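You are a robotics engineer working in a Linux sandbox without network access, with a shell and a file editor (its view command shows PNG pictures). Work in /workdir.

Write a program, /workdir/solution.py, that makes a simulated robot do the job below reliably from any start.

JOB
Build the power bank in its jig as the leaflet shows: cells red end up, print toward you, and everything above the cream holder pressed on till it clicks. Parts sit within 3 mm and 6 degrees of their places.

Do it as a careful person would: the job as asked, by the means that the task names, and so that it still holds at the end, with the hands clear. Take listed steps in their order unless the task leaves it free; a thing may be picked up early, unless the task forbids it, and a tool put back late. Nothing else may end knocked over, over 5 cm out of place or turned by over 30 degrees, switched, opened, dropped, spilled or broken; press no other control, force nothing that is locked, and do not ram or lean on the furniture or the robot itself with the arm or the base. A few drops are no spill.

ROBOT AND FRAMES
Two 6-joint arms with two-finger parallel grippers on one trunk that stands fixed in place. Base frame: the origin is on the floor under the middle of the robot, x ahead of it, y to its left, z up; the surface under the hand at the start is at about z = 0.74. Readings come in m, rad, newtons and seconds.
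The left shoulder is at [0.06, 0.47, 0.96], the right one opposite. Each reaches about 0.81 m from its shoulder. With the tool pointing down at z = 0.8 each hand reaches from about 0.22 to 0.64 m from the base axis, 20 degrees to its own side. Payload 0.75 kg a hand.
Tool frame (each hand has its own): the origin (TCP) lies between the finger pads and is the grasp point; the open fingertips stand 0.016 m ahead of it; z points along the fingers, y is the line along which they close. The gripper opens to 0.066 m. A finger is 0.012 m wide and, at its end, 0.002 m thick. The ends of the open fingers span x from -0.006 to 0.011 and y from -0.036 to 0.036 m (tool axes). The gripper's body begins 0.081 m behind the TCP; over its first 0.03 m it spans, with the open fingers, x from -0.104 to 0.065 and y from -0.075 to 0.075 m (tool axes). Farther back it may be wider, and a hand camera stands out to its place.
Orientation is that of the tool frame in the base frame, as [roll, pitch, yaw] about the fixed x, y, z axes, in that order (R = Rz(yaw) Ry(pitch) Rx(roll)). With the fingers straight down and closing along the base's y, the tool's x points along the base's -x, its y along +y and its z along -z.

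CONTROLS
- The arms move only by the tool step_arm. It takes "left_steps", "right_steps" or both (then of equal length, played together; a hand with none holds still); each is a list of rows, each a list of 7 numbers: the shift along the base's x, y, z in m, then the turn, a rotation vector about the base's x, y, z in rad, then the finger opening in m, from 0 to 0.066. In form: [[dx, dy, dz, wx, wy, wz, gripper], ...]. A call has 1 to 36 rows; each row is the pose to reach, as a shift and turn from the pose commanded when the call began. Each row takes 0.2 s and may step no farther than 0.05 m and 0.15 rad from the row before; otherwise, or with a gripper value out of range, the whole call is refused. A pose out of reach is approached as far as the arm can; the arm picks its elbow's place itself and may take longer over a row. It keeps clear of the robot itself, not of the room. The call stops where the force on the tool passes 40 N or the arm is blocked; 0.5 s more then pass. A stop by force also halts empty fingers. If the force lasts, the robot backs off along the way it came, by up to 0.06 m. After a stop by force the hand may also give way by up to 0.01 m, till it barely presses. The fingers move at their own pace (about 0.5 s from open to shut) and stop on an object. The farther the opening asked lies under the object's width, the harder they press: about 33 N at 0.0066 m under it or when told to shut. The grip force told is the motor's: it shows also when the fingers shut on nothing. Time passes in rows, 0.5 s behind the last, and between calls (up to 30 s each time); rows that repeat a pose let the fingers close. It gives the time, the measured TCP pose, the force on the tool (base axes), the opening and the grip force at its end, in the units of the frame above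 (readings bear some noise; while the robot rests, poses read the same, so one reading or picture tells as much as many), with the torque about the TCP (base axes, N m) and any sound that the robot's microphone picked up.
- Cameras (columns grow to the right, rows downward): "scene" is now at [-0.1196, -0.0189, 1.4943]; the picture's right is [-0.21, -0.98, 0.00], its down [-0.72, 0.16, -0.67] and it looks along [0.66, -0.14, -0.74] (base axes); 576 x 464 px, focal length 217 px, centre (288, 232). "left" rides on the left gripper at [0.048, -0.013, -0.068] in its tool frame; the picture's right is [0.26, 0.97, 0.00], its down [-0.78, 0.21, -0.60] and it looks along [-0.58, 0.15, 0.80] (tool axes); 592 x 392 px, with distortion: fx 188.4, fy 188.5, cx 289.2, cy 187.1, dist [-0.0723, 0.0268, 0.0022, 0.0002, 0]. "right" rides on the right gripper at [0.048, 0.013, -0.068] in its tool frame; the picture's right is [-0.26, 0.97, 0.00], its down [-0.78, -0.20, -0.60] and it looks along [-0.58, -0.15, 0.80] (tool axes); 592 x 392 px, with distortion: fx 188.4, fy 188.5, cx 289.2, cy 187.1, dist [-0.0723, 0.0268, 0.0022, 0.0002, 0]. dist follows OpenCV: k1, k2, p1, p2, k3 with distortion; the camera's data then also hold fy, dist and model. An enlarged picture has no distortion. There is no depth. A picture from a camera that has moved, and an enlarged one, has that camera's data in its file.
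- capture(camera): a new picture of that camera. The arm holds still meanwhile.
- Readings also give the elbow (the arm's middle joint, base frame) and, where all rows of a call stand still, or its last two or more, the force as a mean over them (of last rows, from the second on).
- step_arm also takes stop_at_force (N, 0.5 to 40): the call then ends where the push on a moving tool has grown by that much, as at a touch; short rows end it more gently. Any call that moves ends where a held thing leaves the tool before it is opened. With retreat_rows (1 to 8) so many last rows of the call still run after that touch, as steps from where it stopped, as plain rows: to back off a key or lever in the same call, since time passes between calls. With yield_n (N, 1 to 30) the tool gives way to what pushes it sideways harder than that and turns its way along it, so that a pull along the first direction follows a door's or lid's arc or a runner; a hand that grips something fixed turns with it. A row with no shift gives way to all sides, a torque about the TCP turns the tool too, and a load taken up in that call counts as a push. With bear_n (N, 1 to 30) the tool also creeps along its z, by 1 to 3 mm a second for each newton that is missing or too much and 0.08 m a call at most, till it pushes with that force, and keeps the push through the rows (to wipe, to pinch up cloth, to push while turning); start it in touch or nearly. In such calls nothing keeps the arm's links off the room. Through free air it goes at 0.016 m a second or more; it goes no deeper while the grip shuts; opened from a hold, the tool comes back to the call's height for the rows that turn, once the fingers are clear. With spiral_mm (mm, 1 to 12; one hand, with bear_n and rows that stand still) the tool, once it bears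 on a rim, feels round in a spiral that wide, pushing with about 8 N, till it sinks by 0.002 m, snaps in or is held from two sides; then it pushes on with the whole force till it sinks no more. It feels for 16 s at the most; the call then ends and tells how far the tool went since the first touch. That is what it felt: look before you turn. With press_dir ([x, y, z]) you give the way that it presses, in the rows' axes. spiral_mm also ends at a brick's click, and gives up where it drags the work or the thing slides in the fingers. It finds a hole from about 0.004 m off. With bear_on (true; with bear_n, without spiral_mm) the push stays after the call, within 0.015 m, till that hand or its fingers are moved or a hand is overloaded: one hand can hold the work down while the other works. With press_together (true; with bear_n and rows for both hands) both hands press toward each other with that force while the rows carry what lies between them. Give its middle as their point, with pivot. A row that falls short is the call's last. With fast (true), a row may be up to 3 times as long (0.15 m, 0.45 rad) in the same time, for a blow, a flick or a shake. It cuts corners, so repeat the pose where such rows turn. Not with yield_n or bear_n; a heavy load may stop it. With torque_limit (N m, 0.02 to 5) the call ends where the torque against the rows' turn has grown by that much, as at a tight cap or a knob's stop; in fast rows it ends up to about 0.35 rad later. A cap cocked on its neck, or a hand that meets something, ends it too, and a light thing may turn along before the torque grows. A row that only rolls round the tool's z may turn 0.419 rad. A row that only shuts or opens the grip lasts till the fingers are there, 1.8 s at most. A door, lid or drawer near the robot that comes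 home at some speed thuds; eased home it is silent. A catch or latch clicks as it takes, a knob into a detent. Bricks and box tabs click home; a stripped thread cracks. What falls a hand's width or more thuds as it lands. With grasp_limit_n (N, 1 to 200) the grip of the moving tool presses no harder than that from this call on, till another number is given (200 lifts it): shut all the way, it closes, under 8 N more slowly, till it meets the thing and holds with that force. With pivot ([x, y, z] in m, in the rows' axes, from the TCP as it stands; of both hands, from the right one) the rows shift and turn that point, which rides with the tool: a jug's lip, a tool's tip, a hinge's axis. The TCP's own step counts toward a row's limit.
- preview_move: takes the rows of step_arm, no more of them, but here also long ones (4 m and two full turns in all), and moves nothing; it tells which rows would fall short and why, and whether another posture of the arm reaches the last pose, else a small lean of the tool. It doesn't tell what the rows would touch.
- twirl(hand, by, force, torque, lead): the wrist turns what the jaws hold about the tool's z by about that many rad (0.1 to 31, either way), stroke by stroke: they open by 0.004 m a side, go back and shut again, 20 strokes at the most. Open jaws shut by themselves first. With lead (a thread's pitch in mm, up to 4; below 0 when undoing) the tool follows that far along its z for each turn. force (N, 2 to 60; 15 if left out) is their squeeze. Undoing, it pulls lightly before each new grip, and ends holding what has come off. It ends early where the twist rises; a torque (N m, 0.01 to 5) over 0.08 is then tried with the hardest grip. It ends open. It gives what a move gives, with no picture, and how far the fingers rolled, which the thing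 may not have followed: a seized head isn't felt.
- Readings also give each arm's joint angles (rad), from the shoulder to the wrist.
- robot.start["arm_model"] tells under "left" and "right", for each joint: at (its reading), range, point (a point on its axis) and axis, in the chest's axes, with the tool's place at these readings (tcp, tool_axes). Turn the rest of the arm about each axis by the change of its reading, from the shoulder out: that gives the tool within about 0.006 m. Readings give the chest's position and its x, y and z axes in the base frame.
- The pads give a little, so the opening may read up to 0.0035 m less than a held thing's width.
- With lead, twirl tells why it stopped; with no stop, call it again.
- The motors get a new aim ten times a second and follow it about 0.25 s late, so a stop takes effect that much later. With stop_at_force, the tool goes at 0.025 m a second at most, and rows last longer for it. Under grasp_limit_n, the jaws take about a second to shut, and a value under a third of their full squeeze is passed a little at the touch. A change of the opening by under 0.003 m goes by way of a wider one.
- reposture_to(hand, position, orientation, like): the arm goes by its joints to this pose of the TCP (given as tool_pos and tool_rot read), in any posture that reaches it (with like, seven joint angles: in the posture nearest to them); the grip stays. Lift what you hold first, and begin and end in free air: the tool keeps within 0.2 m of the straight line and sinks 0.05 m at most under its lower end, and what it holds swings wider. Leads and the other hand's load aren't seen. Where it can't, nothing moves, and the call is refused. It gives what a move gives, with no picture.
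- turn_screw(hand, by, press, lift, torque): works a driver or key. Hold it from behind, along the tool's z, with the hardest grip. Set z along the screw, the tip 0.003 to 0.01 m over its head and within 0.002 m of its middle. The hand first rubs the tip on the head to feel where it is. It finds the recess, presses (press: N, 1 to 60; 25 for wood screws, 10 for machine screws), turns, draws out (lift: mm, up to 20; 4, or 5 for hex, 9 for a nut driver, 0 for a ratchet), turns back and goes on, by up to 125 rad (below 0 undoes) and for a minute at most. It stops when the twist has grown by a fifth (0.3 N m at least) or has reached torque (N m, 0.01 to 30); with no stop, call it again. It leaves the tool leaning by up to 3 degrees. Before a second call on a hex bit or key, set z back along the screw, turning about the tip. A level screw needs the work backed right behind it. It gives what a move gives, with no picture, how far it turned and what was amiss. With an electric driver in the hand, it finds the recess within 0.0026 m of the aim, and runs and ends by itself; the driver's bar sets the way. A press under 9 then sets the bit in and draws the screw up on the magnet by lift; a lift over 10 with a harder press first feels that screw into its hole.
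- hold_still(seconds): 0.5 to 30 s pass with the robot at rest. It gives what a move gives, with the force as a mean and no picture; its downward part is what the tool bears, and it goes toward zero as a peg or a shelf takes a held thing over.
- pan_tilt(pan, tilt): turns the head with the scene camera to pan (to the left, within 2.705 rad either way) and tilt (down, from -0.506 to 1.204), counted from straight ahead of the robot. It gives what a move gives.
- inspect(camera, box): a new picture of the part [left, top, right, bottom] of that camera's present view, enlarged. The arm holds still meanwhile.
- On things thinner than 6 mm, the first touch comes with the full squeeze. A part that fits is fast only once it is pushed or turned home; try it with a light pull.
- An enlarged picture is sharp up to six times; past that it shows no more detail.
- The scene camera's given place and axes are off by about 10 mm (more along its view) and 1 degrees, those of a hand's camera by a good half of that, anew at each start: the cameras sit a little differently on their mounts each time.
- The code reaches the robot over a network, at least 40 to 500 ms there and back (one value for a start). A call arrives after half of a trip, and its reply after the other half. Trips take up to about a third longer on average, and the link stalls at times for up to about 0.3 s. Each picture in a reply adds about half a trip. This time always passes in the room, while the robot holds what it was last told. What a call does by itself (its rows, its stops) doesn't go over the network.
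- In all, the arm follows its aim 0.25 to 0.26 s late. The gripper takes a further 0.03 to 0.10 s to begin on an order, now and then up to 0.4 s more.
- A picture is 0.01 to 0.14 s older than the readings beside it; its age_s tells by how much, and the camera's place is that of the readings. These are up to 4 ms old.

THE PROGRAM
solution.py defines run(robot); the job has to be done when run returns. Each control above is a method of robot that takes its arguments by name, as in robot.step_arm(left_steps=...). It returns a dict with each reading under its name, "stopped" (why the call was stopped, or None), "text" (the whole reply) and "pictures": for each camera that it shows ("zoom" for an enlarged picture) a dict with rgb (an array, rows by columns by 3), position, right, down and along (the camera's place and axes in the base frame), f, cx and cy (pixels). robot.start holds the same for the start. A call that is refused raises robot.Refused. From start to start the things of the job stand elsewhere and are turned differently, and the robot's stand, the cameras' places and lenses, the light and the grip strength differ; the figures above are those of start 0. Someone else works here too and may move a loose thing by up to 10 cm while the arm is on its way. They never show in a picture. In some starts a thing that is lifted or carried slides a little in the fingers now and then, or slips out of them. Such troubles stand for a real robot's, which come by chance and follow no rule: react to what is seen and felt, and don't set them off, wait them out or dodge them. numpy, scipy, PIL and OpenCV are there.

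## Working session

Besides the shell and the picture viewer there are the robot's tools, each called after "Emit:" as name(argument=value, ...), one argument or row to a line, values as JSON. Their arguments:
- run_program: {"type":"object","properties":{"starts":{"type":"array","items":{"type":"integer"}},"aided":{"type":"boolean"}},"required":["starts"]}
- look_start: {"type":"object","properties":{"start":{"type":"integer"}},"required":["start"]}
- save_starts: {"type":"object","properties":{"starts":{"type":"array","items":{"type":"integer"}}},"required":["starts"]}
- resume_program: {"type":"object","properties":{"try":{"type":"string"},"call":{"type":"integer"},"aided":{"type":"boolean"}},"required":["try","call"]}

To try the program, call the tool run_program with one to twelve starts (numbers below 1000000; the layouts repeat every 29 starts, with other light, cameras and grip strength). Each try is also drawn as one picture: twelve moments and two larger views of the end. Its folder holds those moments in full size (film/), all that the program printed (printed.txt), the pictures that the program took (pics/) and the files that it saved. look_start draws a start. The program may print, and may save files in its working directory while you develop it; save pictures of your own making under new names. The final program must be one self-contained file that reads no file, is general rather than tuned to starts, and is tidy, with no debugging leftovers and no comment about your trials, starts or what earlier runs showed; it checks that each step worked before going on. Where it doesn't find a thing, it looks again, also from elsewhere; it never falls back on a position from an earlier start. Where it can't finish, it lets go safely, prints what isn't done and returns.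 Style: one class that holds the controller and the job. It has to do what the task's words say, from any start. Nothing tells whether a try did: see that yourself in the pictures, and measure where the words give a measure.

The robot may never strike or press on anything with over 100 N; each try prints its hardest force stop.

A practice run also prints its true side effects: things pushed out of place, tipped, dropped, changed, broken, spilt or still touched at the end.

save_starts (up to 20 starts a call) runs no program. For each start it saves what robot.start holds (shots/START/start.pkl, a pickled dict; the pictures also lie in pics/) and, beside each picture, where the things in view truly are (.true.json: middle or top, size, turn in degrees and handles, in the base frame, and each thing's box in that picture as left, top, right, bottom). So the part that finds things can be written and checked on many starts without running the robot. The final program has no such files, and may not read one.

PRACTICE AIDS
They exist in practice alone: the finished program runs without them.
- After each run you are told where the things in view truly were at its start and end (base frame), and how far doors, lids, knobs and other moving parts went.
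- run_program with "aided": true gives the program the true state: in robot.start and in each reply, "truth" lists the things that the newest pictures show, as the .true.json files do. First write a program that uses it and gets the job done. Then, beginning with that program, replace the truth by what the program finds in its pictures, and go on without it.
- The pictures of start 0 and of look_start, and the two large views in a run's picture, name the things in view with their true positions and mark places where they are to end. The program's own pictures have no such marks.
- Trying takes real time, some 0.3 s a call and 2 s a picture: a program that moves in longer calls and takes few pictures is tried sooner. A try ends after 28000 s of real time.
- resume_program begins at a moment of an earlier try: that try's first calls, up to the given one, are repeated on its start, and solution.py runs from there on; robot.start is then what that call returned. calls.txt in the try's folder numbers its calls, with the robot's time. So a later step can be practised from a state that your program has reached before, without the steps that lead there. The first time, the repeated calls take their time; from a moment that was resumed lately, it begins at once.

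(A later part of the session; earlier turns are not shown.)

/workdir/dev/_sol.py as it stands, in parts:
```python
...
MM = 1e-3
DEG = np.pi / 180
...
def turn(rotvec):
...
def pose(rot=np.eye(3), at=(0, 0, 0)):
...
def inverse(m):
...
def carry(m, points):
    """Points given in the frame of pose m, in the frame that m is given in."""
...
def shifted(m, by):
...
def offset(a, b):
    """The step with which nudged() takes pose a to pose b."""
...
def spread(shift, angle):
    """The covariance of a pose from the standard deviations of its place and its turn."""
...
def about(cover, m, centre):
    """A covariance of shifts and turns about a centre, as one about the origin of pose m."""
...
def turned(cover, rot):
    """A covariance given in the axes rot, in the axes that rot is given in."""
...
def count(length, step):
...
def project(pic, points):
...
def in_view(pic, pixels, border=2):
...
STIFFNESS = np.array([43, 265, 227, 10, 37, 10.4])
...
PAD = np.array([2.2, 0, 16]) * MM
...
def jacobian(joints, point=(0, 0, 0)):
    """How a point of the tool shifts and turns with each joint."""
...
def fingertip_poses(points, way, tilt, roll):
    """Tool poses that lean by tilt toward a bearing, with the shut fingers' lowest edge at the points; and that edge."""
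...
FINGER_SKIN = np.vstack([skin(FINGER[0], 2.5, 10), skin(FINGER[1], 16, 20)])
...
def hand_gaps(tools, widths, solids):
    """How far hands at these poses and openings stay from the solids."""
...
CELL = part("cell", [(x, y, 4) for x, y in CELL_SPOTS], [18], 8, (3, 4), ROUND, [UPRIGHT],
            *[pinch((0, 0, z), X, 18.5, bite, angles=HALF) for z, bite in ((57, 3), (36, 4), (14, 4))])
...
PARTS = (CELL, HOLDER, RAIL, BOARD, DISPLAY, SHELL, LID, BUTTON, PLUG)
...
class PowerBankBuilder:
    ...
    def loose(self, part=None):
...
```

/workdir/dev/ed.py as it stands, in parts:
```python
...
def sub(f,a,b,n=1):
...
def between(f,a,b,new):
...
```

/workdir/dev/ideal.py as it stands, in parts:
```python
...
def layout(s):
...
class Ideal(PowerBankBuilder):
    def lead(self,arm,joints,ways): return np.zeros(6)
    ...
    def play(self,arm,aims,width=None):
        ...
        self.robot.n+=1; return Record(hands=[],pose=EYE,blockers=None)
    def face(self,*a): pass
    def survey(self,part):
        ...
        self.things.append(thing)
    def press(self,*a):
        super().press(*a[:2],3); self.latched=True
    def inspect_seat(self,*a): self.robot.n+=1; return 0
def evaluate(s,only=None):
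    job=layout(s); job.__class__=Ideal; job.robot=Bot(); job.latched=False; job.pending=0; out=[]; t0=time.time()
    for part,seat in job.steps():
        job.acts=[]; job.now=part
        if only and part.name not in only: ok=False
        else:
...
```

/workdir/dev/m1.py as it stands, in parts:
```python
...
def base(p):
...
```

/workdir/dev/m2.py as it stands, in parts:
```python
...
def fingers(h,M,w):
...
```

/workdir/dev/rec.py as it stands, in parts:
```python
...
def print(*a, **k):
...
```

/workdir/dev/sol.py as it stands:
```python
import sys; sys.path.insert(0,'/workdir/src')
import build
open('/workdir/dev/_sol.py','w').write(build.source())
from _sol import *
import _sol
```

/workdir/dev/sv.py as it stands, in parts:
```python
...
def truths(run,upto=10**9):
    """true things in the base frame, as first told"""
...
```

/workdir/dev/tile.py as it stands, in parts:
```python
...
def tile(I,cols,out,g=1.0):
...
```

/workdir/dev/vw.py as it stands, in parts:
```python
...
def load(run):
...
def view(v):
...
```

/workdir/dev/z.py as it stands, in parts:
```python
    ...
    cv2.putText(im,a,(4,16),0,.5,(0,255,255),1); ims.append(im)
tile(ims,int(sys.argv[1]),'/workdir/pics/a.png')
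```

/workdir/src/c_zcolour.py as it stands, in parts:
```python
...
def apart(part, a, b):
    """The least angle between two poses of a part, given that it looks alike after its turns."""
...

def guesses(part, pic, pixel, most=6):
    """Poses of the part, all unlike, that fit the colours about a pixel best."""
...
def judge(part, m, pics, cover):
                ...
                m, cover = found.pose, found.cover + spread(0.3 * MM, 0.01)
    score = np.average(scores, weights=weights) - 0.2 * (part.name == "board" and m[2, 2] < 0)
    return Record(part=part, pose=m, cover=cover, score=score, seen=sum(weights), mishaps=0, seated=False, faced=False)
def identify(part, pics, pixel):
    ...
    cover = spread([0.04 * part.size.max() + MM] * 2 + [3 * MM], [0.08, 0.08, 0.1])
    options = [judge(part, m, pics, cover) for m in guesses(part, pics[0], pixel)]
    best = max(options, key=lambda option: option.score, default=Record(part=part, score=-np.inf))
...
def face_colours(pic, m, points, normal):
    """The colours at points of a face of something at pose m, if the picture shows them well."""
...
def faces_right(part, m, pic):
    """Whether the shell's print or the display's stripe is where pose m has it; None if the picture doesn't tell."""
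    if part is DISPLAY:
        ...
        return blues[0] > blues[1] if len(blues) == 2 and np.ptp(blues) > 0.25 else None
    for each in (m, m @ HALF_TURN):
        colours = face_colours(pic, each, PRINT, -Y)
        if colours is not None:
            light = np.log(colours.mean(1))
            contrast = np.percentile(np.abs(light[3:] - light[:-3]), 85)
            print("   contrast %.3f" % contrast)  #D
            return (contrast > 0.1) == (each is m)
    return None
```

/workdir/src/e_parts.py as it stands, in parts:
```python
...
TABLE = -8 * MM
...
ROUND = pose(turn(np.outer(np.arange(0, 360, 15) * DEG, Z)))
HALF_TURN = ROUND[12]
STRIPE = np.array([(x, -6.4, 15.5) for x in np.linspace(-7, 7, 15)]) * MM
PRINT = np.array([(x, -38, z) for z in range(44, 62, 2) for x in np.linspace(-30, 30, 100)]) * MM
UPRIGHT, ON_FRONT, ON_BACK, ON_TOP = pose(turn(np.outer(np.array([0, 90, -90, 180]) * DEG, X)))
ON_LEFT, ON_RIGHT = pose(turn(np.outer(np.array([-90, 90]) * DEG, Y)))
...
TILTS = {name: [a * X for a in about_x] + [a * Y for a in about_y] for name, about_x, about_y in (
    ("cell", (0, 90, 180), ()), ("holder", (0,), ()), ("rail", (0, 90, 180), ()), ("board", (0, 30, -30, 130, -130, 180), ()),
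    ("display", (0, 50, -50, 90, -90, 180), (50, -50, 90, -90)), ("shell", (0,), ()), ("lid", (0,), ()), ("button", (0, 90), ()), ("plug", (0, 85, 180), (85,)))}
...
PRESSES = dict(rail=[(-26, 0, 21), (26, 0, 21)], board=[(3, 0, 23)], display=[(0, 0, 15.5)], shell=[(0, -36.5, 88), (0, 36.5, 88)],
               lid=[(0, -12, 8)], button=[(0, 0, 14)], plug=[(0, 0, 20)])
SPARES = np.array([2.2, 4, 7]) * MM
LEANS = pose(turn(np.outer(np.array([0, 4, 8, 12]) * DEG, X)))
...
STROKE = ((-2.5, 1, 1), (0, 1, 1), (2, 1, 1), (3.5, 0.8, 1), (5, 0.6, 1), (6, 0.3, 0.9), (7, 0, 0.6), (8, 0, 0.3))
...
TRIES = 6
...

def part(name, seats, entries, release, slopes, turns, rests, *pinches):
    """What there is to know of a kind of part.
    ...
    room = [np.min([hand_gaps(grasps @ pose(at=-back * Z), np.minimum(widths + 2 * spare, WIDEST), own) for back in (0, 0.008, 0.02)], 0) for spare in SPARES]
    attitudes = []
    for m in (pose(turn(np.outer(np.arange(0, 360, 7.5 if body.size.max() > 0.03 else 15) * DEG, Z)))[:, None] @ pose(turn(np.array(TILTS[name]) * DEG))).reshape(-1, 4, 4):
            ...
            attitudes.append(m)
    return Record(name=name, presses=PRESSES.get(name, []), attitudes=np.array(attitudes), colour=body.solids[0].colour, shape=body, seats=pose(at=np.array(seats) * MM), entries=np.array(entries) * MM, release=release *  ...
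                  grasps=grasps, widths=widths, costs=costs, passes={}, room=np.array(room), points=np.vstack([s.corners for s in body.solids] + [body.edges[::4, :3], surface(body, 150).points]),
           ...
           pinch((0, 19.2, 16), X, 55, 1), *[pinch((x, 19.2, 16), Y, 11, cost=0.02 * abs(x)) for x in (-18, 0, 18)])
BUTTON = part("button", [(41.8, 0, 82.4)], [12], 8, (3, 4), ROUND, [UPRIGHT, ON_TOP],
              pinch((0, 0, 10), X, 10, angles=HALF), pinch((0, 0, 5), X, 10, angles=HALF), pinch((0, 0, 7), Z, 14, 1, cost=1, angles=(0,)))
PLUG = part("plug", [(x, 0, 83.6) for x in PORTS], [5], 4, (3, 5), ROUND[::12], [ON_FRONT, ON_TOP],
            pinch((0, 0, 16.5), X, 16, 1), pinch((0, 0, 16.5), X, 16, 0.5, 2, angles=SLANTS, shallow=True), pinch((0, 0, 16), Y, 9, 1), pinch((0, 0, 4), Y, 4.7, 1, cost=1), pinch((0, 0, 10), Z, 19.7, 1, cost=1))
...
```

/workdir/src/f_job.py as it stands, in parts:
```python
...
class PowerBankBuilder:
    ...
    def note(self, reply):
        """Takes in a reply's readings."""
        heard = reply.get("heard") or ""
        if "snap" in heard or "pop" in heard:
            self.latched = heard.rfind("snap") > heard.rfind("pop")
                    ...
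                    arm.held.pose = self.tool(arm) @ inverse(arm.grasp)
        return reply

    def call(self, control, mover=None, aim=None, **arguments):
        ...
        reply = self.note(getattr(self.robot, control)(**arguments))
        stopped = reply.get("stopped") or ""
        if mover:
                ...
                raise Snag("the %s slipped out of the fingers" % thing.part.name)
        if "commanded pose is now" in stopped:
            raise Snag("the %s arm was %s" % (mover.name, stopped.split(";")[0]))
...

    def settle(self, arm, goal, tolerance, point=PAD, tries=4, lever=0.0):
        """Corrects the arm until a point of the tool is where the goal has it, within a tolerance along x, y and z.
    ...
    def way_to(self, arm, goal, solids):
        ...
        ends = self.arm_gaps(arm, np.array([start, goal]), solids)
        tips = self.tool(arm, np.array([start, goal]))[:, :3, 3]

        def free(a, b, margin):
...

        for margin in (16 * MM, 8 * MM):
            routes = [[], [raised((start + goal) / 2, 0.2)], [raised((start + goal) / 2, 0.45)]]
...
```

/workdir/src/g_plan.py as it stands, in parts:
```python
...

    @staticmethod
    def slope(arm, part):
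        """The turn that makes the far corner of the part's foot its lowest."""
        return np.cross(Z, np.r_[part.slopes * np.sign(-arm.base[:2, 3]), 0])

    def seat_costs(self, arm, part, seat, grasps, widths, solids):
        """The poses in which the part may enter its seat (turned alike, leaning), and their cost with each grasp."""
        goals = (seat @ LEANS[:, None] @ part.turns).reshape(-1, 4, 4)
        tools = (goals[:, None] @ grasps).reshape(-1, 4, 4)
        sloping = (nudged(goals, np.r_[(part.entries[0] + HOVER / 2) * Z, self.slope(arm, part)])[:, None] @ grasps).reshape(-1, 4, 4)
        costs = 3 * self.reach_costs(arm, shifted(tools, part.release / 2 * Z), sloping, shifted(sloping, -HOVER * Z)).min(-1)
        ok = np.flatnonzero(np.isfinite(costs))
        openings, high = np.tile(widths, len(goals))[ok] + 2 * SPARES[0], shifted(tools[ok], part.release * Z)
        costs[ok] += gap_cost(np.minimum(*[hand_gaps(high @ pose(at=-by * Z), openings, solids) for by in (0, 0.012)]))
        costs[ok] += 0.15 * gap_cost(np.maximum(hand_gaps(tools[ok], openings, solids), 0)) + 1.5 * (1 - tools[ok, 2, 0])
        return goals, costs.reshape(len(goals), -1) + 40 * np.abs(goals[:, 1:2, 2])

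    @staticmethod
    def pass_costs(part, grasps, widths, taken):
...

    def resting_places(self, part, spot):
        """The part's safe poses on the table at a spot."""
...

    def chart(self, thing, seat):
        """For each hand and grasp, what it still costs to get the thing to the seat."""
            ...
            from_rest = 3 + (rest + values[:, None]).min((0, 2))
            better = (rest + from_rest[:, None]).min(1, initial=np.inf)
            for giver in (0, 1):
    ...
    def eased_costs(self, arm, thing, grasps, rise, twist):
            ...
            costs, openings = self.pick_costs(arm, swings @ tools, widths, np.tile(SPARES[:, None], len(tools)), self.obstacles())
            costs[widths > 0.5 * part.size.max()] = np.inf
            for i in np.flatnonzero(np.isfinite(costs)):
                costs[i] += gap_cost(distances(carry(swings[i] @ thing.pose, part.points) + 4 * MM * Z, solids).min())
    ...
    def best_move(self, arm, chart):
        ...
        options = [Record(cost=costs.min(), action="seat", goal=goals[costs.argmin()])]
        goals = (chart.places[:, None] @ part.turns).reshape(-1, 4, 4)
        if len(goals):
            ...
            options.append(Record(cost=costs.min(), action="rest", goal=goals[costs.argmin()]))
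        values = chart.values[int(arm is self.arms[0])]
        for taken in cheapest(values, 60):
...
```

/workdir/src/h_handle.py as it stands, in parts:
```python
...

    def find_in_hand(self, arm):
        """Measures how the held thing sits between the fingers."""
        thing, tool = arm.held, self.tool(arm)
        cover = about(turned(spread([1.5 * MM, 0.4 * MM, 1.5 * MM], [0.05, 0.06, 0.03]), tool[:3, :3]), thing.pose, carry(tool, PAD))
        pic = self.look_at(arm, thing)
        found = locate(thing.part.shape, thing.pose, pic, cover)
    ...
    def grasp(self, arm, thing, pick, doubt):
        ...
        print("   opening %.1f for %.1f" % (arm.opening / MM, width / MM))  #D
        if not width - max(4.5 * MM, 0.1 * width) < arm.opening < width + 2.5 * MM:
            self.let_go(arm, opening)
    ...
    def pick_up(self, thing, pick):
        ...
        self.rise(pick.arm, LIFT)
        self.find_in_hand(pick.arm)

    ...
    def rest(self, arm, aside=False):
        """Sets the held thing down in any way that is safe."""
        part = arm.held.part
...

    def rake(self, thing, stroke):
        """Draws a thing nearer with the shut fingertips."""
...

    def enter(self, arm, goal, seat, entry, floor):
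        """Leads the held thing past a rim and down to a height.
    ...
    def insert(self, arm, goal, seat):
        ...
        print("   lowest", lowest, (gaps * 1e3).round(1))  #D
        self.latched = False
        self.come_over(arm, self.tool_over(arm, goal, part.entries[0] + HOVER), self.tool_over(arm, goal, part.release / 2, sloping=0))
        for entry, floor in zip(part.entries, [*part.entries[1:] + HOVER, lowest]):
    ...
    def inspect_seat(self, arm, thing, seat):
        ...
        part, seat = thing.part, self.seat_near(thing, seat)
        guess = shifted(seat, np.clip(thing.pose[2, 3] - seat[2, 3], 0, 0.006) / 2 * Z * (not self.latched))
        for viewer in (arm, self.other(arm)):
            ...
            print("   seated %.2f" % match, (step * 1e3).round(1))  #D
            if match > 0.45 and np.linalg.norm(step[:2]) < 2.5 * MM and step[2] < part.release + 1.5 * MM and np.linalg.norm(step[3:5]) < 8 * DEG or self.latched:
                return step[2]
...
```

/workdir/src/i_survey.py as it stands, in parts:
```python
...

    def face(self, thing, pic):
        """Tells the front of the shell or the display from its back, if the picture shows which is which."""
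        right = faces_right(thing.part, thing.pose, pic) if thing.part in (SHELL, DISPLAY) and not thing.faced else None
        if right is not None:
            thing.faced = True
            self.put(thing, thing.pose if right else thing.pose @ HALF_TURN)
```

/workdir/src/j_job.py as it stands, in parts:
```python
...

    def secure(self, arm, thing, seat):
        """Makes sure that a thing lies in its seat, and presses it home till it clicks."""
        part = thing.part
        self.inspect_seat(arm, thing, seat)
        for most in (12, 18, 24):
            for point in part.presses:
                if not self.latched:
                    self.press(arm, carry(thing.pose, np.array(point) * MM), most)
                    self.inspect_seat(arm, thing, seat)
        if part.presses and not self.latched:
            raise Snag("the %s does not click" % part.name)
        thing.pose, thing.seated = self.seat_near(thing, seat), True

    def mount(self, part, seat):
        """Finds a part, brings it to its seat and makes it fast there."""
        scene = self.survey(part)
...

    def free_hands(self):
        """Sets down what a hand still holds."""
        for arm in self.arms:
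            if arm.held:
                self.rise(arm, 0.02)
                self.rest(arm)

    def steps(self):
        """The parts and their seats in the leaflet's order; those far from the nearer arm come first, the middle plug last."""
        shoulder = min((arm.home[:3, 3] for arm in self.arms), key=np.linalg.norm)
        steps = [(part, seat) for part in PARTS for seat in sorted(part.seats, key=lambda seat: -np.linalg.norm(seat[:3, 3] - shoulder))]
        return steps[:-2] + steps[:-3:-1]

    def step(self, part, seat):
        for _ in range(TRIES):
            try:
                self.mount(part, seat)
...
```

```bash
cd /workdir/dev; cat > /tmp/q.py <<'E'
import sys; sys.argv=sys.argv[:1]
from ideal import *
for s in range(19):
    job=layout(s); out=[]
    for p in PARTS:
        for t in job.loose(p):
            tilt=np.arccos(np.clip(t.pose[2,2],-1,1))/DEG; c=carry(t.pose,p.middle)*1e3
            if p is CELL and tilt<20 and abs(c[1]+142)<50 and abs(c[0]+282)<90: continue
            out.append('%s(%.0f,%.0f%s)'%(p.name[:2],c[0],c[1],' t%.0f'%tilt if tilt>15 else ''))
    print(s,' '.join(out))
E
./py /tmp/q.py
```

```text
0 ce(-380,-76) ce(-228,-248) ho(-370,30) ra(-153,-23) ra(-112,-212 t91) bo(-88,-123) di(73,-121) sh(180,-28) li(254,-247) bu(135,-169) pl(-155,-96) pl(270,-51) pl(99,-300)
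1 ce(-178,-71) ce(-406,-104) ce(-465,-207) ce(12,-205) ho(-361,27) ra(-288,-247) ra(-90,-87 t91) bo(76,-215 t30) di(150,69) sh(241,-98) li(386,16) bu(250,-228) pl(-83,-187 t88) pl(73,-65) pl(337,150 t87)
2 ce(-441,-88 t90) ce(-206,-78) ce(-417,-285) ce(-257,-318) ce(-87,-272) ho(-335,-15) ra(-195,56 t87) ra(-290,-70 t90) bo(3,-233) di(-13,-114) sh(145,-41) li(303,32) bu(140,61) pl(314,-187) pl(208,-199) pl(128,-292)
3 ce(-158,-89) ce(-415,-131) ce(-337,-238) ce(-170,-261) ce(-328,-73) ho(-336,-14) ra(79,83 t93) ra(-62,-108 t95) bo(16,-239) di(311,-88) sh(150,-75) li(429,-91) bu(106,-245) pl(301,-12) pl(-83,-178) pl(257,112)
4 ce(-201,-64) ce(-391,-165) ce(-381,-76) ce(-341,80) ce(-196,-290) ho(-336,-14) ra(-51,-73 t97) ra(-67,-111 t98) bo(6,-258) di(199,-272) sh(165,-38) li(323,-128) bu(437,-68) pl(48,-99) pl(41,-64) pl(358,-327)
5 ce(-415,-148) ce(-341,55) ce(-187,-260) ce(-220,-73) ho(-335,-14) ra(-242,-271) ra(-259,101 t90) bo(-26,-100) di(315,-261 t178) sh(186,-65) li(362,49) bu(13,-284) pl(248,-254 t82) pl(-63,-88) pl(415,-132)
6 ce(-188,-68) ce(-348,70) ce(-443,-40) ce(-195,-294) ho(-336,-14) ra(34,-114 t92) ra(-96,-6 t91) bo(-99,-248) di(164,-106) sh(121,15) li(428,-133) bu(113,-319) pl(37,-213) pl(288,44) pl(278,-133)
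7 ce(-326,52) ce(-413,-211) ce(-188,-227) ho(-336,-13) ra(-426,-25) ra(-108,-205 t93) bo(-82,-124) di(79,-99) sh(170,8) li(280,-141) bu(39,-117) pl(54,-294) pl(147,-60) pl(264,-348)
8 ce(-338,-248 t87) ce(-360,49) ce(-390,-160) ce(-236,46) ce(-188,-235) ce(-255,-265) ho(-336,-13) ra(-95,-252) ra(-116,-110 t92) bo(27,-235 t29) di(219,-20) sh(205,-252) li(431,-76) bu(170,57) pl(228,-108) pl(300,117) pl(339,-320)
9 ce(-178,-75) ce(-334,-71) ce(-213,-60) ce(-450,-28 t89) ce(-448,-197) ce(-216,-311) ce(-99,-338) ho(-382,70) ra(-429,-137 t174) ra(-252,31 t85) bo(-80,-268) di(-172,83) sh(180,-69) li(435,-72) bu(88,-171) pl(-135,-111) pl(385,-178) pl(346,-298)
10 ce(-396,-89) ce(-238,76) ce(-303,98) ce(-198,70) ce(-114,-314) ho(-335,-15) ra(-46,-211 t88) ra(57,-135 t92) bo(146,-99) di(331,-268) sh(174,-259) li(281,45) bu(366,-116) pl(371,-213) pl(18,-108) pl(-20,-318)
11 ce(-459,9) ce(-37,-287) ce(-294,-85) ho(-337,-14) ra(-191,-38) ra(-209,80 t92) bo(-64,-226 t24) di(372,-233 t54) sh(374,-91) li(318,84) bu(296,-205) pl(-107,-131) pl(-19,-65) pl(205,-115)
12 ce(-220,-250 t93) ce(-442,-231) ce(-197,-81) ce(-465,-49) ce(-316,85) ce(-52,-276) ho(-343,19) ra(-117,-91 t92) ra(-154,-214 t90) bo(82,-117 t29) di(199,80) sh(283,-265) li(121,-271) bu(279,112 t92) pl(190,-107) pl(377,-144) pl(336,-120)
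13 ce(-375,-149) ce(-223,71) ce(-487,-33) ce(-450,44) ce(-66,-228) ho(-335,-13) ra(15,-115 t89) ra(-299,95 t89) bo(-383,-246) di(98,18) sh(73,-246) li(286,-32) bu(273,77) pl(-74,-277) pl(215,-107) pl(161,96)
14 ce(-136,-189) ce(-392,-76) ce(-296,75) ce(-458,-58) ho(-335,-14) ra(-261,-261) ra(-132,-93 t91) bo(-31,-266) di(271,55) sh(172,-28) li(221,-252) bu(138,80) pl(293,-96) pl(359,-207) pl(424,-138)
15 ce(-315,-84) ce(-251,79) ce(-462,-61) ce(-458,-10) ce(18,-297) ho(-336,-14) ra(-102,-252) ra(-96,-91 t90) bo(53,-241) di(260,-176) sh(170,-63) li(406,-164) bu(169,-251) pl(-44,-211) pl(209,66) pl(274,49)
16 ce(-186,-77) ce(108,-202) ce(-303,-79) ce(-173,-264) ho(-335,-14) ra(-260,-266) ra(-58,-222 t100) bo(12,-181) di(311,-153) sh(147,11) li(317,101) bu(135,-112) pl(-106,-56) pl(237,-209) pl(317,-297)
17 ce(-193,-73) ce(-273,12) ce(-384,-75) ce(-233,61) ce(-133,-213) ho(-374,4) ra(-246,-255) ra(-132,35 t70) bo(-61,-209) di(-100,-56) sh(277,-233) li(365,-15) bu(189,-69) pl(150,-77) pl(357,-112) pl(91,-269)
18 ce(28,-248 t91) ce(-373,-145) ce(-192,-2) ce(-377,-73) ho(-336,-14) ra(-355,79 t92) ra(5,-83 t92) bo(-46,-256) di(-105,-83) sh(342,107) li(273,-146) bu(345,-4) pl(176,-3) pl(391,-109) pl(114,-303)
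```

```bash
cd /workdir/dev; cat > /tmp/q.py <<'E'
from vw import *
from sv import *
run='029_start12'; L,V=load(run); ims=[]
print([t for t in truths(run) if 'button' in t['name']])
c=np.array([279,112,-3])*MM
for n in sorted(V):
    p=view(V[n]); px,d=project(p,c)
    if in_view(p,px,5): ims.append((p.f/d,n,px,p))
ims.sort(key=lambda a:-a[0]); out=[]
for s,n,px,p in ims[:6]:
    r=int(0.03*s); im=cv2.getRectSubPix(p.rgb,(2*r,2*r),tuple(map(float,px)))[...,::-1]; im=cv2.resize(im,(400,400),interpolation=cv2.INTER_CUBIC); cv2.putText(im,'%d %.0f'%(n,s),(4,16),0,.5,(0,255,255),1); out.append(im)
tile(out,3,'/workdir/pics/a.png')
E
./py /tmp/q.py; ls ../pics | head -50
```

```text
[{'name': 'orange button cap', 'centre': [0.735, -0.344, 0.745], 'size': [0.01, 0.01, 0.014], 'yaw': -90.0, 'tilt': 90, 'foot_top_z': [0.739, 0.751], 'n': 6}]
a.png
b.png
m1.png
m2.png
m3.png
m4.png
m5.png
m6.png
m7.png
m8.png
m9.png
s0.png
s1.png
s2.png
s3.png
s4.png
s5.png
s6.png
s7.png
s8.png
s9.png
```

View /workdir/pics/a.png

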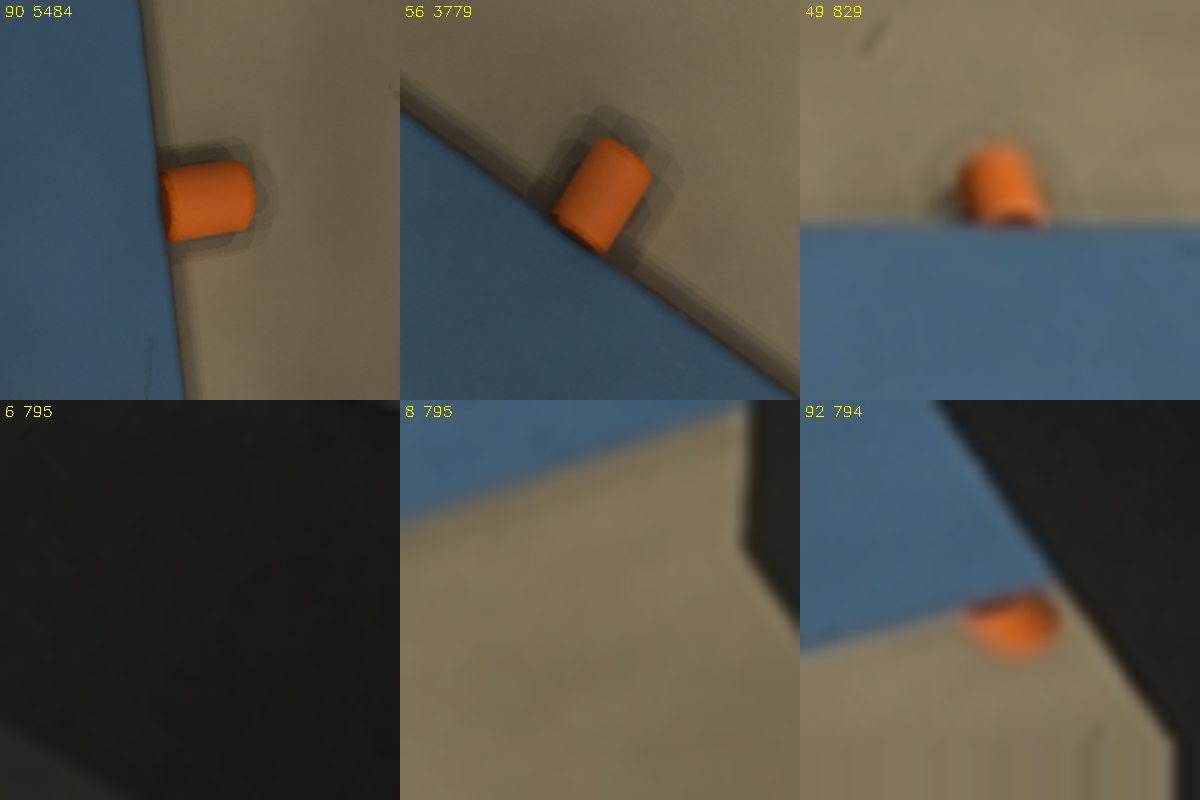

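```bash
cd /workdir/dev; cat > /tmp/e.py <<'E'
from ed import *
# click accounting, short rows
sub('f_job.py','        self.latched = False\n','        self.owed = 0\n')
between('f_job.py','        if "snap" in heard or','        for arm in self.arms:','        self.owed = max(self.owed + heard.count("pop") - heard.count("snap"), 0)\n')
sub('f_job.py','''        """Takes in a reply's readings."""''','''        """Takes in a reply's readings, and counts the clicks that are still owed."""''')
between('f_job.py','        stopped = reply.get("stopped") or ""','        for arm in self.arms:','''        halted = "commanded pose is now" in (reply.get("stopped") or "")
        short = any("out of reach" in key for key in reply)
        if mover:
            mover.aim = mover.joints if halted else mover.joints + self.lead(mover, mover.joints, mover.ways) if short else aim
''')
between('f_job.py','        if "commanded pose is now" in stopped:','        return reply','''        if halted or short:
            raise Snag("the %s arm %s" % (mover.name, "was stopped" if halted else "fell short"))
''')
sub('f_job.py','''    def settle(self''','''    def dip(self, arm, depth):
        """Lowers or raises the tool by the shoulder alone, so that it does not stray."""
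        turns = np.linspace(0, -depth / jacobian(arm.joints)[2, 1], count(abs(depth), 2.5 * MM) + 1)[1:]
        self.follow(arm, arm.joints + np.outer(turns, np.eye(6)[1]), learn=False)

    @staticmethod
    def give(arm, point):
        """By how much the joints' aims change for each newton with which a point of the tool is to bear down."""
        return -jacobian(arm.joints, point)[2] / STIFFNESS

    def settle(self''')
sub('f_job.py','''        tips = self.tool(arm, np.array([start, goal]))[:, :3, 3]
''','''        tips = self.tool(arm, np.array([start, goal]))[:, :3, 3]
''')
sub('f_job.py','for margin in (16 * MM, 8 * MM):','for margin in (16 * MM, 8 * MM) * int(ends[1] > -4 * MM):')
# parts
sub('e_parts.py','lid=[(0, -12, 8)]','lid=[(-4, -9, 8), (0, 19.2, 21.5)]')
sub('e_parts.py','SPARES = ','FIRM = dict(lid=18)\nSPARES = ')
sub('e_parts.py','presses=PRESSES.get(name, []), ','presses=PRESSES.get(name, []), firm=FIRM.get(name, 0), ')
between('e_parts.py','    attitudes = []','    return Record(name','''    attitudes = unlike(turns, pose(turn(np.array(TILTS[name]) * DEG)), 7.5 if body.size.max() > 0.03 else 15)
''')
sub('e_parts.py','attitudes=np.array(attitudes)','attitudes=attitudes')
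sub('e_parts.py','rests=rests,','rests=unlike(turns, np.array(rests), 15),')
sub('e_parts.py','def part(name','''def unlike(turns, tilts, step):
    """The tilts, each turned about the vertical in steps of degrees, but for those that look like an earlier one."""
    kept = []
    for m in (pose(turn(np.outer(np.arange(0, 360, step) * DEG, Z)))[:, None] @ tilts).reshape(-1, 4, 4):
        if not kept or apart(Record(turns=turns), m, np.array(kept)).min() > 4 * DEG:
            kept.append(m)
    return np.array(kept)


def part(name''')
sub('e_parts.py','[12], 8, (3, 4), ROUND, [UPRIGHT, ON_TOP]','[12], 8, (3, 4), ROUND, [UPRIGHT, ON_TOP, ON_FRONT]')
sub('e_parts.py','[5], 4, (3, 5), ROUND[::12]','[5], 4, (0, 0), ROUND[::12]')
sub('e_parts.py','HALF_TURN = ROUND[12]\n','HALF_TURN = ROUND[12]\nEND_OVER_END = pose(turn(np.pi * X), 14 * MM * Z)\nBUTTON_END = np.array([(x, y, 14) for x in np.arange(-3, 3.1, 0.5) for y in np.arange(-3, 3.1, 0.5) if np.hypot(x, y) < 3.2]) * MM\n')
between('g_plan.py','    def resting_places','    def chart','''    @staticmethod
    def resting_places(part, spot, attitudes=None):
        """The part's poses on the table at a spot, in its safe attitudes unless others are given."""
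        places = part.rests if attitudes is None else attitudes
        at = spot - carry(places, part.middle)
        at[:, 2] = TABLE - carry(places, part.points)[..., 2].min(1)
        return shifted(places, at)

    def rest_costs(self, arm, places, solids):
        """The poses from which the held thing may be let go onto these places, and their costs."""
        goals = (places[:, None] @ arm.held.part.turns).reshape(-1, 4, 4)
        tips = FINGER_SKIN[:, :3] + arm.grip_width / 2 * Y
        drops = np.maximum(TABLE - carry(goals @ arm.grasp, np.vstack([tips, tips * [1, -1, 1]]))[..., 2].min(1), 0)
        goals, n = shifted(goals, np.outer(drops, Z)), len(goals)
        costs = self.pick_costs(arm, shifted(goals @ arm.grasp, MM * Z), np.full(n, arm.grip_width), np.tile(SPARES[:, None], n), solids)[0]
        return goals, costs + 2 * drops / MM

''')
between('g_plan.py','        goals = (chart.places[:, None] @ part.turns)','        values = chart.values[int','''        goals, costs = self.rest_costs(arm, chart.places, chart.solids)
        costs += chart.from_rest.repeat(len(part.turns))
        options.append(Record(cost=costs.min(), action="rest", goal=goals[costs.argmin()]))
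''')
sub('g_plan.py','            costs[widths > 0.5 * part.size.max()] = np.inf\n','            costs += 12 * (widths > 0.5 * part.size.max())\n')
sub('g_plan.py','better = (rest + from_rest[:, None]).min(1, initial=np.inf)','better = (rest + from_rest[:, None]).min(1)')
# vision
sub('c_zcolour.py','0.2 * (part.name == "board"','0.3 * (part.name == "board"')
sub('c_zcolour.py','def guesses(part, pic, pixel, most=6):','def guesses(part, pic, pixel, most):')
sub('c_zcolour.py','for m in guesses(part, pics[0], pixel)]','for m in guesses(part, pics[0], pixel, 6 if pics[0].name == "scene" else 12)]')
sub('c_zcolour.py','''    for each in (m, m @ HALF_TURN):
        colours = face_colours(pic, each, PRINT, -Y)
        if colours is not None:
            light = np.log(colours.mean(1))
            contrast = np.percentile(np.abs(light[3:] - light[:-3]), 85)
            print("   contrast %.3f" % contrast)  #D
            return (contrast > 0.1) == (each is m)
''','''    for each in (m, m @ part.twin):
        colours = face_colours(pic, each, *((PRINT, -Y) if part is SHELL else (BUTTON_END, Z)))
        if colours is not None:
            light = np.log(colours.mean(1))
            contrast = np.percentile(np.abs(light[3:] - light[:-3]), 85)
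            print("   contrast %.3f" % contrast, pic.n)  #D
            return (contrast > 0.1) == ((each is m) == (part is SHELL))
''')
sub('c_zcolour.py',"Whether the shell's print or the display's stripe is","Whether the shell's print, the display's stripe or the button's socket is")
sub('e_parts.py','firm=FIRM.get(name, 0), ','firm=FIRM.get(name, 0), twin=TWINS.get(name), ')
sub('e_parts.py','FIRM = ','TWINS = dict(shell=HALF_TURN, display=HALF_TURN, button=END_OVER_END)\nFIRM = ')
between('i_survey.py','    def face(self',None,'''    def face(self, thing, pic):
        """Tells a thing's pose from its twin that has the same outline, if the picture shows which is which."""
        right = faces_right(thing.part, thing.pose, pic) if thing.part.twin is not None and not thing.faced else None
        if right is not None:
            thing.faced = True
            self.put(thing, thing.pose if right else thing.pose @ thing.part.twin)
''')
# handling
sub('h_handle.py','''    def find_in_hand(self, arm):
        """Measures how the held thing sits between the fingers."""
        thing, tool = arm.held, self.tool(arm)
        cover = about(turned(spread([1.5 * MM, 0.4 * MM, 1.5 * MM], [0.05, 0.06, 0.03]), tool[:3, :3]), thing.pose, carry(tool, PAD))
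''','''    def find_in_hand(self, arm, twist=0.0):
        """Measures how the held thing sits between the fingers, which may have failed to twist it."""
        thing, tool = arm.held, self.tool(arm)
        cover = turned(spread([1.5 * MM, 0.4 * MM, 1.5 * MM], [0.05, 0.06, 0.03]), tool[:3, :3]) + spread(0.01 * twist, 0.7 * twist * Z)
        cover = about(cover, thing.pose, carry(tool, PAD))
''')
sub('h_handle.py','        self.find_in_hand(pick.arm)','        self.find_in_hand(pick.arm, np.linalg.norm(offset(pick.aim, pick.grasp)[3:]))')
sub('h_handle.py','< arm.opening < width + 2.5 * MM:','< arm.opening < max(width + 2.5 * MM, opening - 2 * SPARES[2]):')
between('h_handle.py','        """Sets the held thing down in any way','    def rake','''        """Sets the held thing down in the safest way that there is."""
        part, solids = arm.held.part, self.obstacles()
        for attitudes in (part.rests, part.attitudes):
            for spot in (self.free_spot(part, each) for each in ((arm, None) if aside else (None, arm))):
                goals, costs = self.rest_costs(arm, self.resting_places(part, spot, attitudes), solids)
                if np.isfinite(costs.min()):
                    return self.set_down(arm, goals[costs.argmin()])
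        raise Snag("there is no place to set down the %s" % part.name)

''')
between('h_handle.py','    def enter(self','    @staticmethod\n    def seat_near','''    def clicked(self, thing):
        return bool(thing.part.presses) and not self.owed

    def slide(self, arm, goal, entry, floor, aside):
        """Lands the held thing short of an opening, far corner first, and slides it outward till it drops in.

        Tells whether it went in, and the places that it swept."""
        thing = arm.held
        ready = self.tool_over(arm, goal, entry + 5 * MM, aside - [SHORT, 0])
        self.glide(arm, ready, 4 * MM)
        miss = self.settle(arm, ready, [0.8 * MM, 0.8 * MM, 3 * MM], inverse(arm.grasp)[:3, 3], 3, thing.part.size.max())
        before = self.foot(arm, goal)
        tools = [self.tool_over(arm, goal, entry - down * MM, [aside[0] - short * SHORT, before[0][1]], sloping) for down, short, sloping in STROKE]
        reply = self.follow(arm, self.posture_near(arm, np.array(tools), arm.joints), learn=False)
        at, height = self.foot(arm, goal)
        print("   peck", self.robot.n, (aside * 1e3).round(1), round(miss, 1), (np.r_[before] * 1e3).round(1), (np.r_[at, height] * 1e3).round(1), (offset(goal, thing.pose)[3:] * 1e3).round(), reply[arm.name + "_force"])  #D
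        if floor < height < entry - 2.5 * MM and not self.clicked(thing):
            reply = self.glide(arm, self.tool_over(arm, goal, floor or -1.5 * MM, at / 2, 0), 2.5 * MM, learn=False)
            height = self.foot(arm, goal)[1]
            print("   sunk", (np.r_[self.foot(arm, goal)] * 1e3).round(1), (offset(goal, arm.held.pose)[3:] * 1e3).round(), reply[arm.name + "_force"])  #D
        if self.clicked(thing) or height < min(max(floor + 4 * MM, entry - 7 * MM), max(entry - 2.5 * MM, floor)):
            return True, None
        self.glide(arm, self.tool_over(arm, goal, entry + 9 * MM, at), 5 * MM, learn=False)
        return False, np.linspace(before[0], at, 7)

    def jab(self, arm, goal, entry, floor, aside):
        """Lands the held thing right on a tight opening and bears down on it; tells the same as slide."""
        thing, foot = arm.held, inverse(arm.grasp)[:3, 3]
        way_down = arm.base[:3, :3] @ jacobian(arm.joints, foot)[:3, 1]
        ready = shifted(self.tool_over(arm, goal, entry, aside), way_down / way_down[2] * 3.5 * MM)
        self.glide(arm, ready, 4 * MM)
        miss = self.settle(arm, ready, [0.45 * MM, 0.45 * MM, 2.5 * MM], foot, 5, thing.part.size.max())
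        before = self.foot(arm, goal)
        for _ in range(2):
            if self.foot(arm, goal)[1] > entry + 1.2 * MM:
                self.dip(arm, self.foot(arm, goal)[1] - entry + 1.5 * MM)
        landed, touching, give = self.foot(arm, goal), arm.aim, self.give(arm, foot)
        print("   jab", self.robot.n, (aside * 1e3).round(1), round(miss, 1), (np.r_[before] * 1e3).round(1), (np.r_[landed] * 1e3).round(1), (offset(goal, thing.pose)[3:] * 1e3).round())  #D
        for force in (4, 7, 10, 14):
            reply = self.play(arm, [touching + give * (force - less) for less in (3, 2, 1, 0)])
            at, height = self.foot(arm, goal)
            print("    F", force, (np.r_[at, height] * 1e3).round(1), (offset(goal, thing.pose)[3:] * 1e3).round(), reply[arm.name + "_force"])  #D
            entered = self.clicked(thing) or height < entry - 1.8 * MM
            if self.clicked(thing) or entered and height < floor or not entered and force > 4:
                break
        if not entered:
            self.relax(arm)
            self.dip(arm, -5 * MM)
        return entered, np.linspace(landed[0], at, 3)

    def enter(self, arm, goal, seat, entry, floor):
        """Leads the held thing past a rim and down to a height, trying the likeliest places first."""
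        thing, tight = arm.held, arm.held.part is PLUG
        spots = np.mgrid[-4:4.1:0.25, -3:3.1:0.25].reshape(2, -1).T * MM
        chances = 1 / (1 + np.square(spots / MM).sum(1)) ** 2
        viewers = [arm]
        for attempt in range(12):
            if attempt == (0 if tight else 3):
                self.watch(self.other(arm), seat[:3, 3] + (entry + 0.01) * Z)
                viewers.append(self.other(arm))
            if attempt in (0, 1, 3, 6, 9):
                self.measure(viewers, thing, seat, about(spread(0.8 * MM, 0.015), thing.pose, carry(self.tool(arm), PAD)))
            entered, tried = (self.jab if tight else self.slide)(arm, goal, entry, floor, spots[chances.argmax()])
            if entered:
                return
            chances *= 1 - 0.7 * np.exp(-np.square((spots - tried[:, None]) / (0.8 * MM)).sum(2).min(0))
        raise Snag("the %s does not enter its seat" % thing.part.name)

    def insert(self, arm, goal, seat):
        """Leads the held thing into its seat as far as there is room for the fingers, and lets it go."""
        part, opening = arm.held.part, arm.grip_width + 2 * SPARES[0]
        heights = np.linspace(0, part.release, 9)
        gaps = hand_gaps(np.array([self.tool_over(arm, goal, height, sloping=0) for height in heights]), opening, self.obstacles())
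        lowest = heights[np.argmax(gaps > min(0.5 * MM, gaps.max() - 0.1 * MM))]
        print("   lowest", lowest, (gaps * 1e3).round(1))  #D
        self.come_over(arm, self.tool_over(arm, goal, part.entries[0] + HOVER), self.tool_over(arm, goal, part.release / 2, sloping=0))
        for entry, floor in zip(part.entries, [*part.entries[1:] + HOVER, lowest]):
            self.enter(arm, goal, seat, entry, floor)
        self.let_go(arm, arm.opening + 3.3 * MM if gaps.max() < MM else opening, 0.03)

    def press(self, arm, point, least, most):
        """Presses down on a point with the shut fingertips, ever harder, till no click is owed or the force is at its most."""
        tilt, way, roll = np.mgrid[25:66:8, -40:41:10, 0:360:90].reshape(3, -1) * DEG
        tools, tips = fingertip_poses(point, way + np.arctan2(*(point - arm.base[:3, 3])[1::-1]), tilt, roll)
        costs = self.reach_costs(arm, shifted(tools, 0.015 * Z), shifted(tools, -4 * MM * Z)).min(-1) + 2 * tilt + 0.3 * (1 - np.cos(roll))
        costs += gap_cost(hand_gaps(shifted(tools, 4 * MM * Z), 0, self.obstacles(arm=arm)))
        if not np.isfinite(costs.min()):
            return
        tool, tip = tools[costs.argmin()], tips[costs.argmin()]
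        self.rise(arm, 0.015)
        self.grip(arm, 0)
        self.come_to(arm, shifted(tool, 0.015 * Z), tool)
        self.glide(arm, shifted(tool, 5 * MM * Z), 4 * MM)
        self.settle(arm, shifted(tool, 5 * MM * Z), [MM, MM, 2.5 * MM], tip)
        self.glide(arm, shifted(tool, -4 * MM * Z), 3 * MM, learn=False)
        print("   press tilt %.0f roll %.0f touch" % (tilt[costs.argmin()] / DEG, roll[costs.argmin()] / DEG), ((carry(self.tool(arm), tip) - point) * 1e3).round(1))  #D
        touching, give = arm.aim, self.give(arm, tip)
        for force in range(3, max(least, most) + 1, 3):
            if self.owed or force <= least:
                reply = self.play(arm, [touching + give * (force - 1.5), touching + give * force])
                print("    F", force, ((carry(self.tool(arm), tip) - point) * 1e3).round(1), reply[arm.name + "_force"])  #D
        self.play(arm, np.linspace(arm.aim, touching, 4)[1:])
        self.glide(arm, shifted(self.tool(arm), 0.02 * Z), learn=False)

''')
sub('h_handle.py','* Z * (not self.latched))','* Z * (not self.clicked(thing)))')
sub('h_handle.py','< 8 * DEG or self.latched:','< 8 * DEG or self.clicked(thing):')
between('j_job.py','    def secure','    def mount','''    def secure(self, arm, thing, seat):
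        """Makes sure that a thing lies in its seat, and presses it home till it clicks; also any that came loose."""
        self.inspect_seat(arm, thing, seat)
        for most in (12, 18, 24):
            earlier = [each for each in self.things[::-1] if each.seated and self.popped]
            for each in [thing] + earlier:
                for point in each.part.presses:
                    if self.owed:
                        self.press(arm, carry(each.pose, np.array(point) * MM), each.part.firm, most)
                        self.inspect_seat(arm, thing, seat)
        if self.owed:
            self.faults.append("no click was heard from the " + thing.part.name)
        thing.pose, thing.seated = self.seat_near(thing, seat), True

''')
between('j_job.py','    def free_hands','    def steps','''    def free_hands(self):
        """Sets down what a hand still holds."""
        for arm in sorted(self.arms, key=lambda arm: arm.held is not None):
            for _ in range(3):
                try:
                    self.rise(arm, 0.02)
                    if arm.held:
                        self.rest(arm)
                    self.park(arm)
                    break
                except Snag as snag:
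                    print("Snag: %s." % snag)

''')
sub('j_job.py','''        for _ in range(TRIES):
''','''        self.owed, self.popped = int(bool(part.presses)), False
        for _ in range(TRIES):
''')
sub('f_job.py','        self.owed = 0\n','        self.owed = 0\n        self.popped = False\n        self.faults = []\n')
sub('f_job.py','''heard.count("snap"), 0)
''','''heard.count("snap"), 0)
        self.popped |= "pop" in heard
''')
E
./py /tmp/e.py; cd ../src; grep -n latched *.py; sed -i 's/def press(self,\*a):/def press(self,*a):/; s/super().press(\*a\[:2\],3); self.latched=True/super().press(*a[:2],0,3); self.owed=0/; s/job.latched=False/job.owed=0; job.popped=False; job.faults=[]/; s/job.acts=\[\]; job.now=part/job.acts=[]; job.now=part; job.owed=int(bool(part.presses))/' ../dev/ideal.py; cd ../dev; time ./py ideal.py button plug 1 12
```

```text
1 calls 210 cpu 25 bu:Pr,I6 pl:Pr,I5 pl:Pl14,R,Pr,I2 pl:Pr49~30,I15
12 calls 204 cpu 19 bu:Pr38,R,Pr13,I7 pl:Pr,I5 pl:Pr,I2 pl:Pr15,I13
real	0m47.378s
user	0m42.561s
sys	0m4.172s
```

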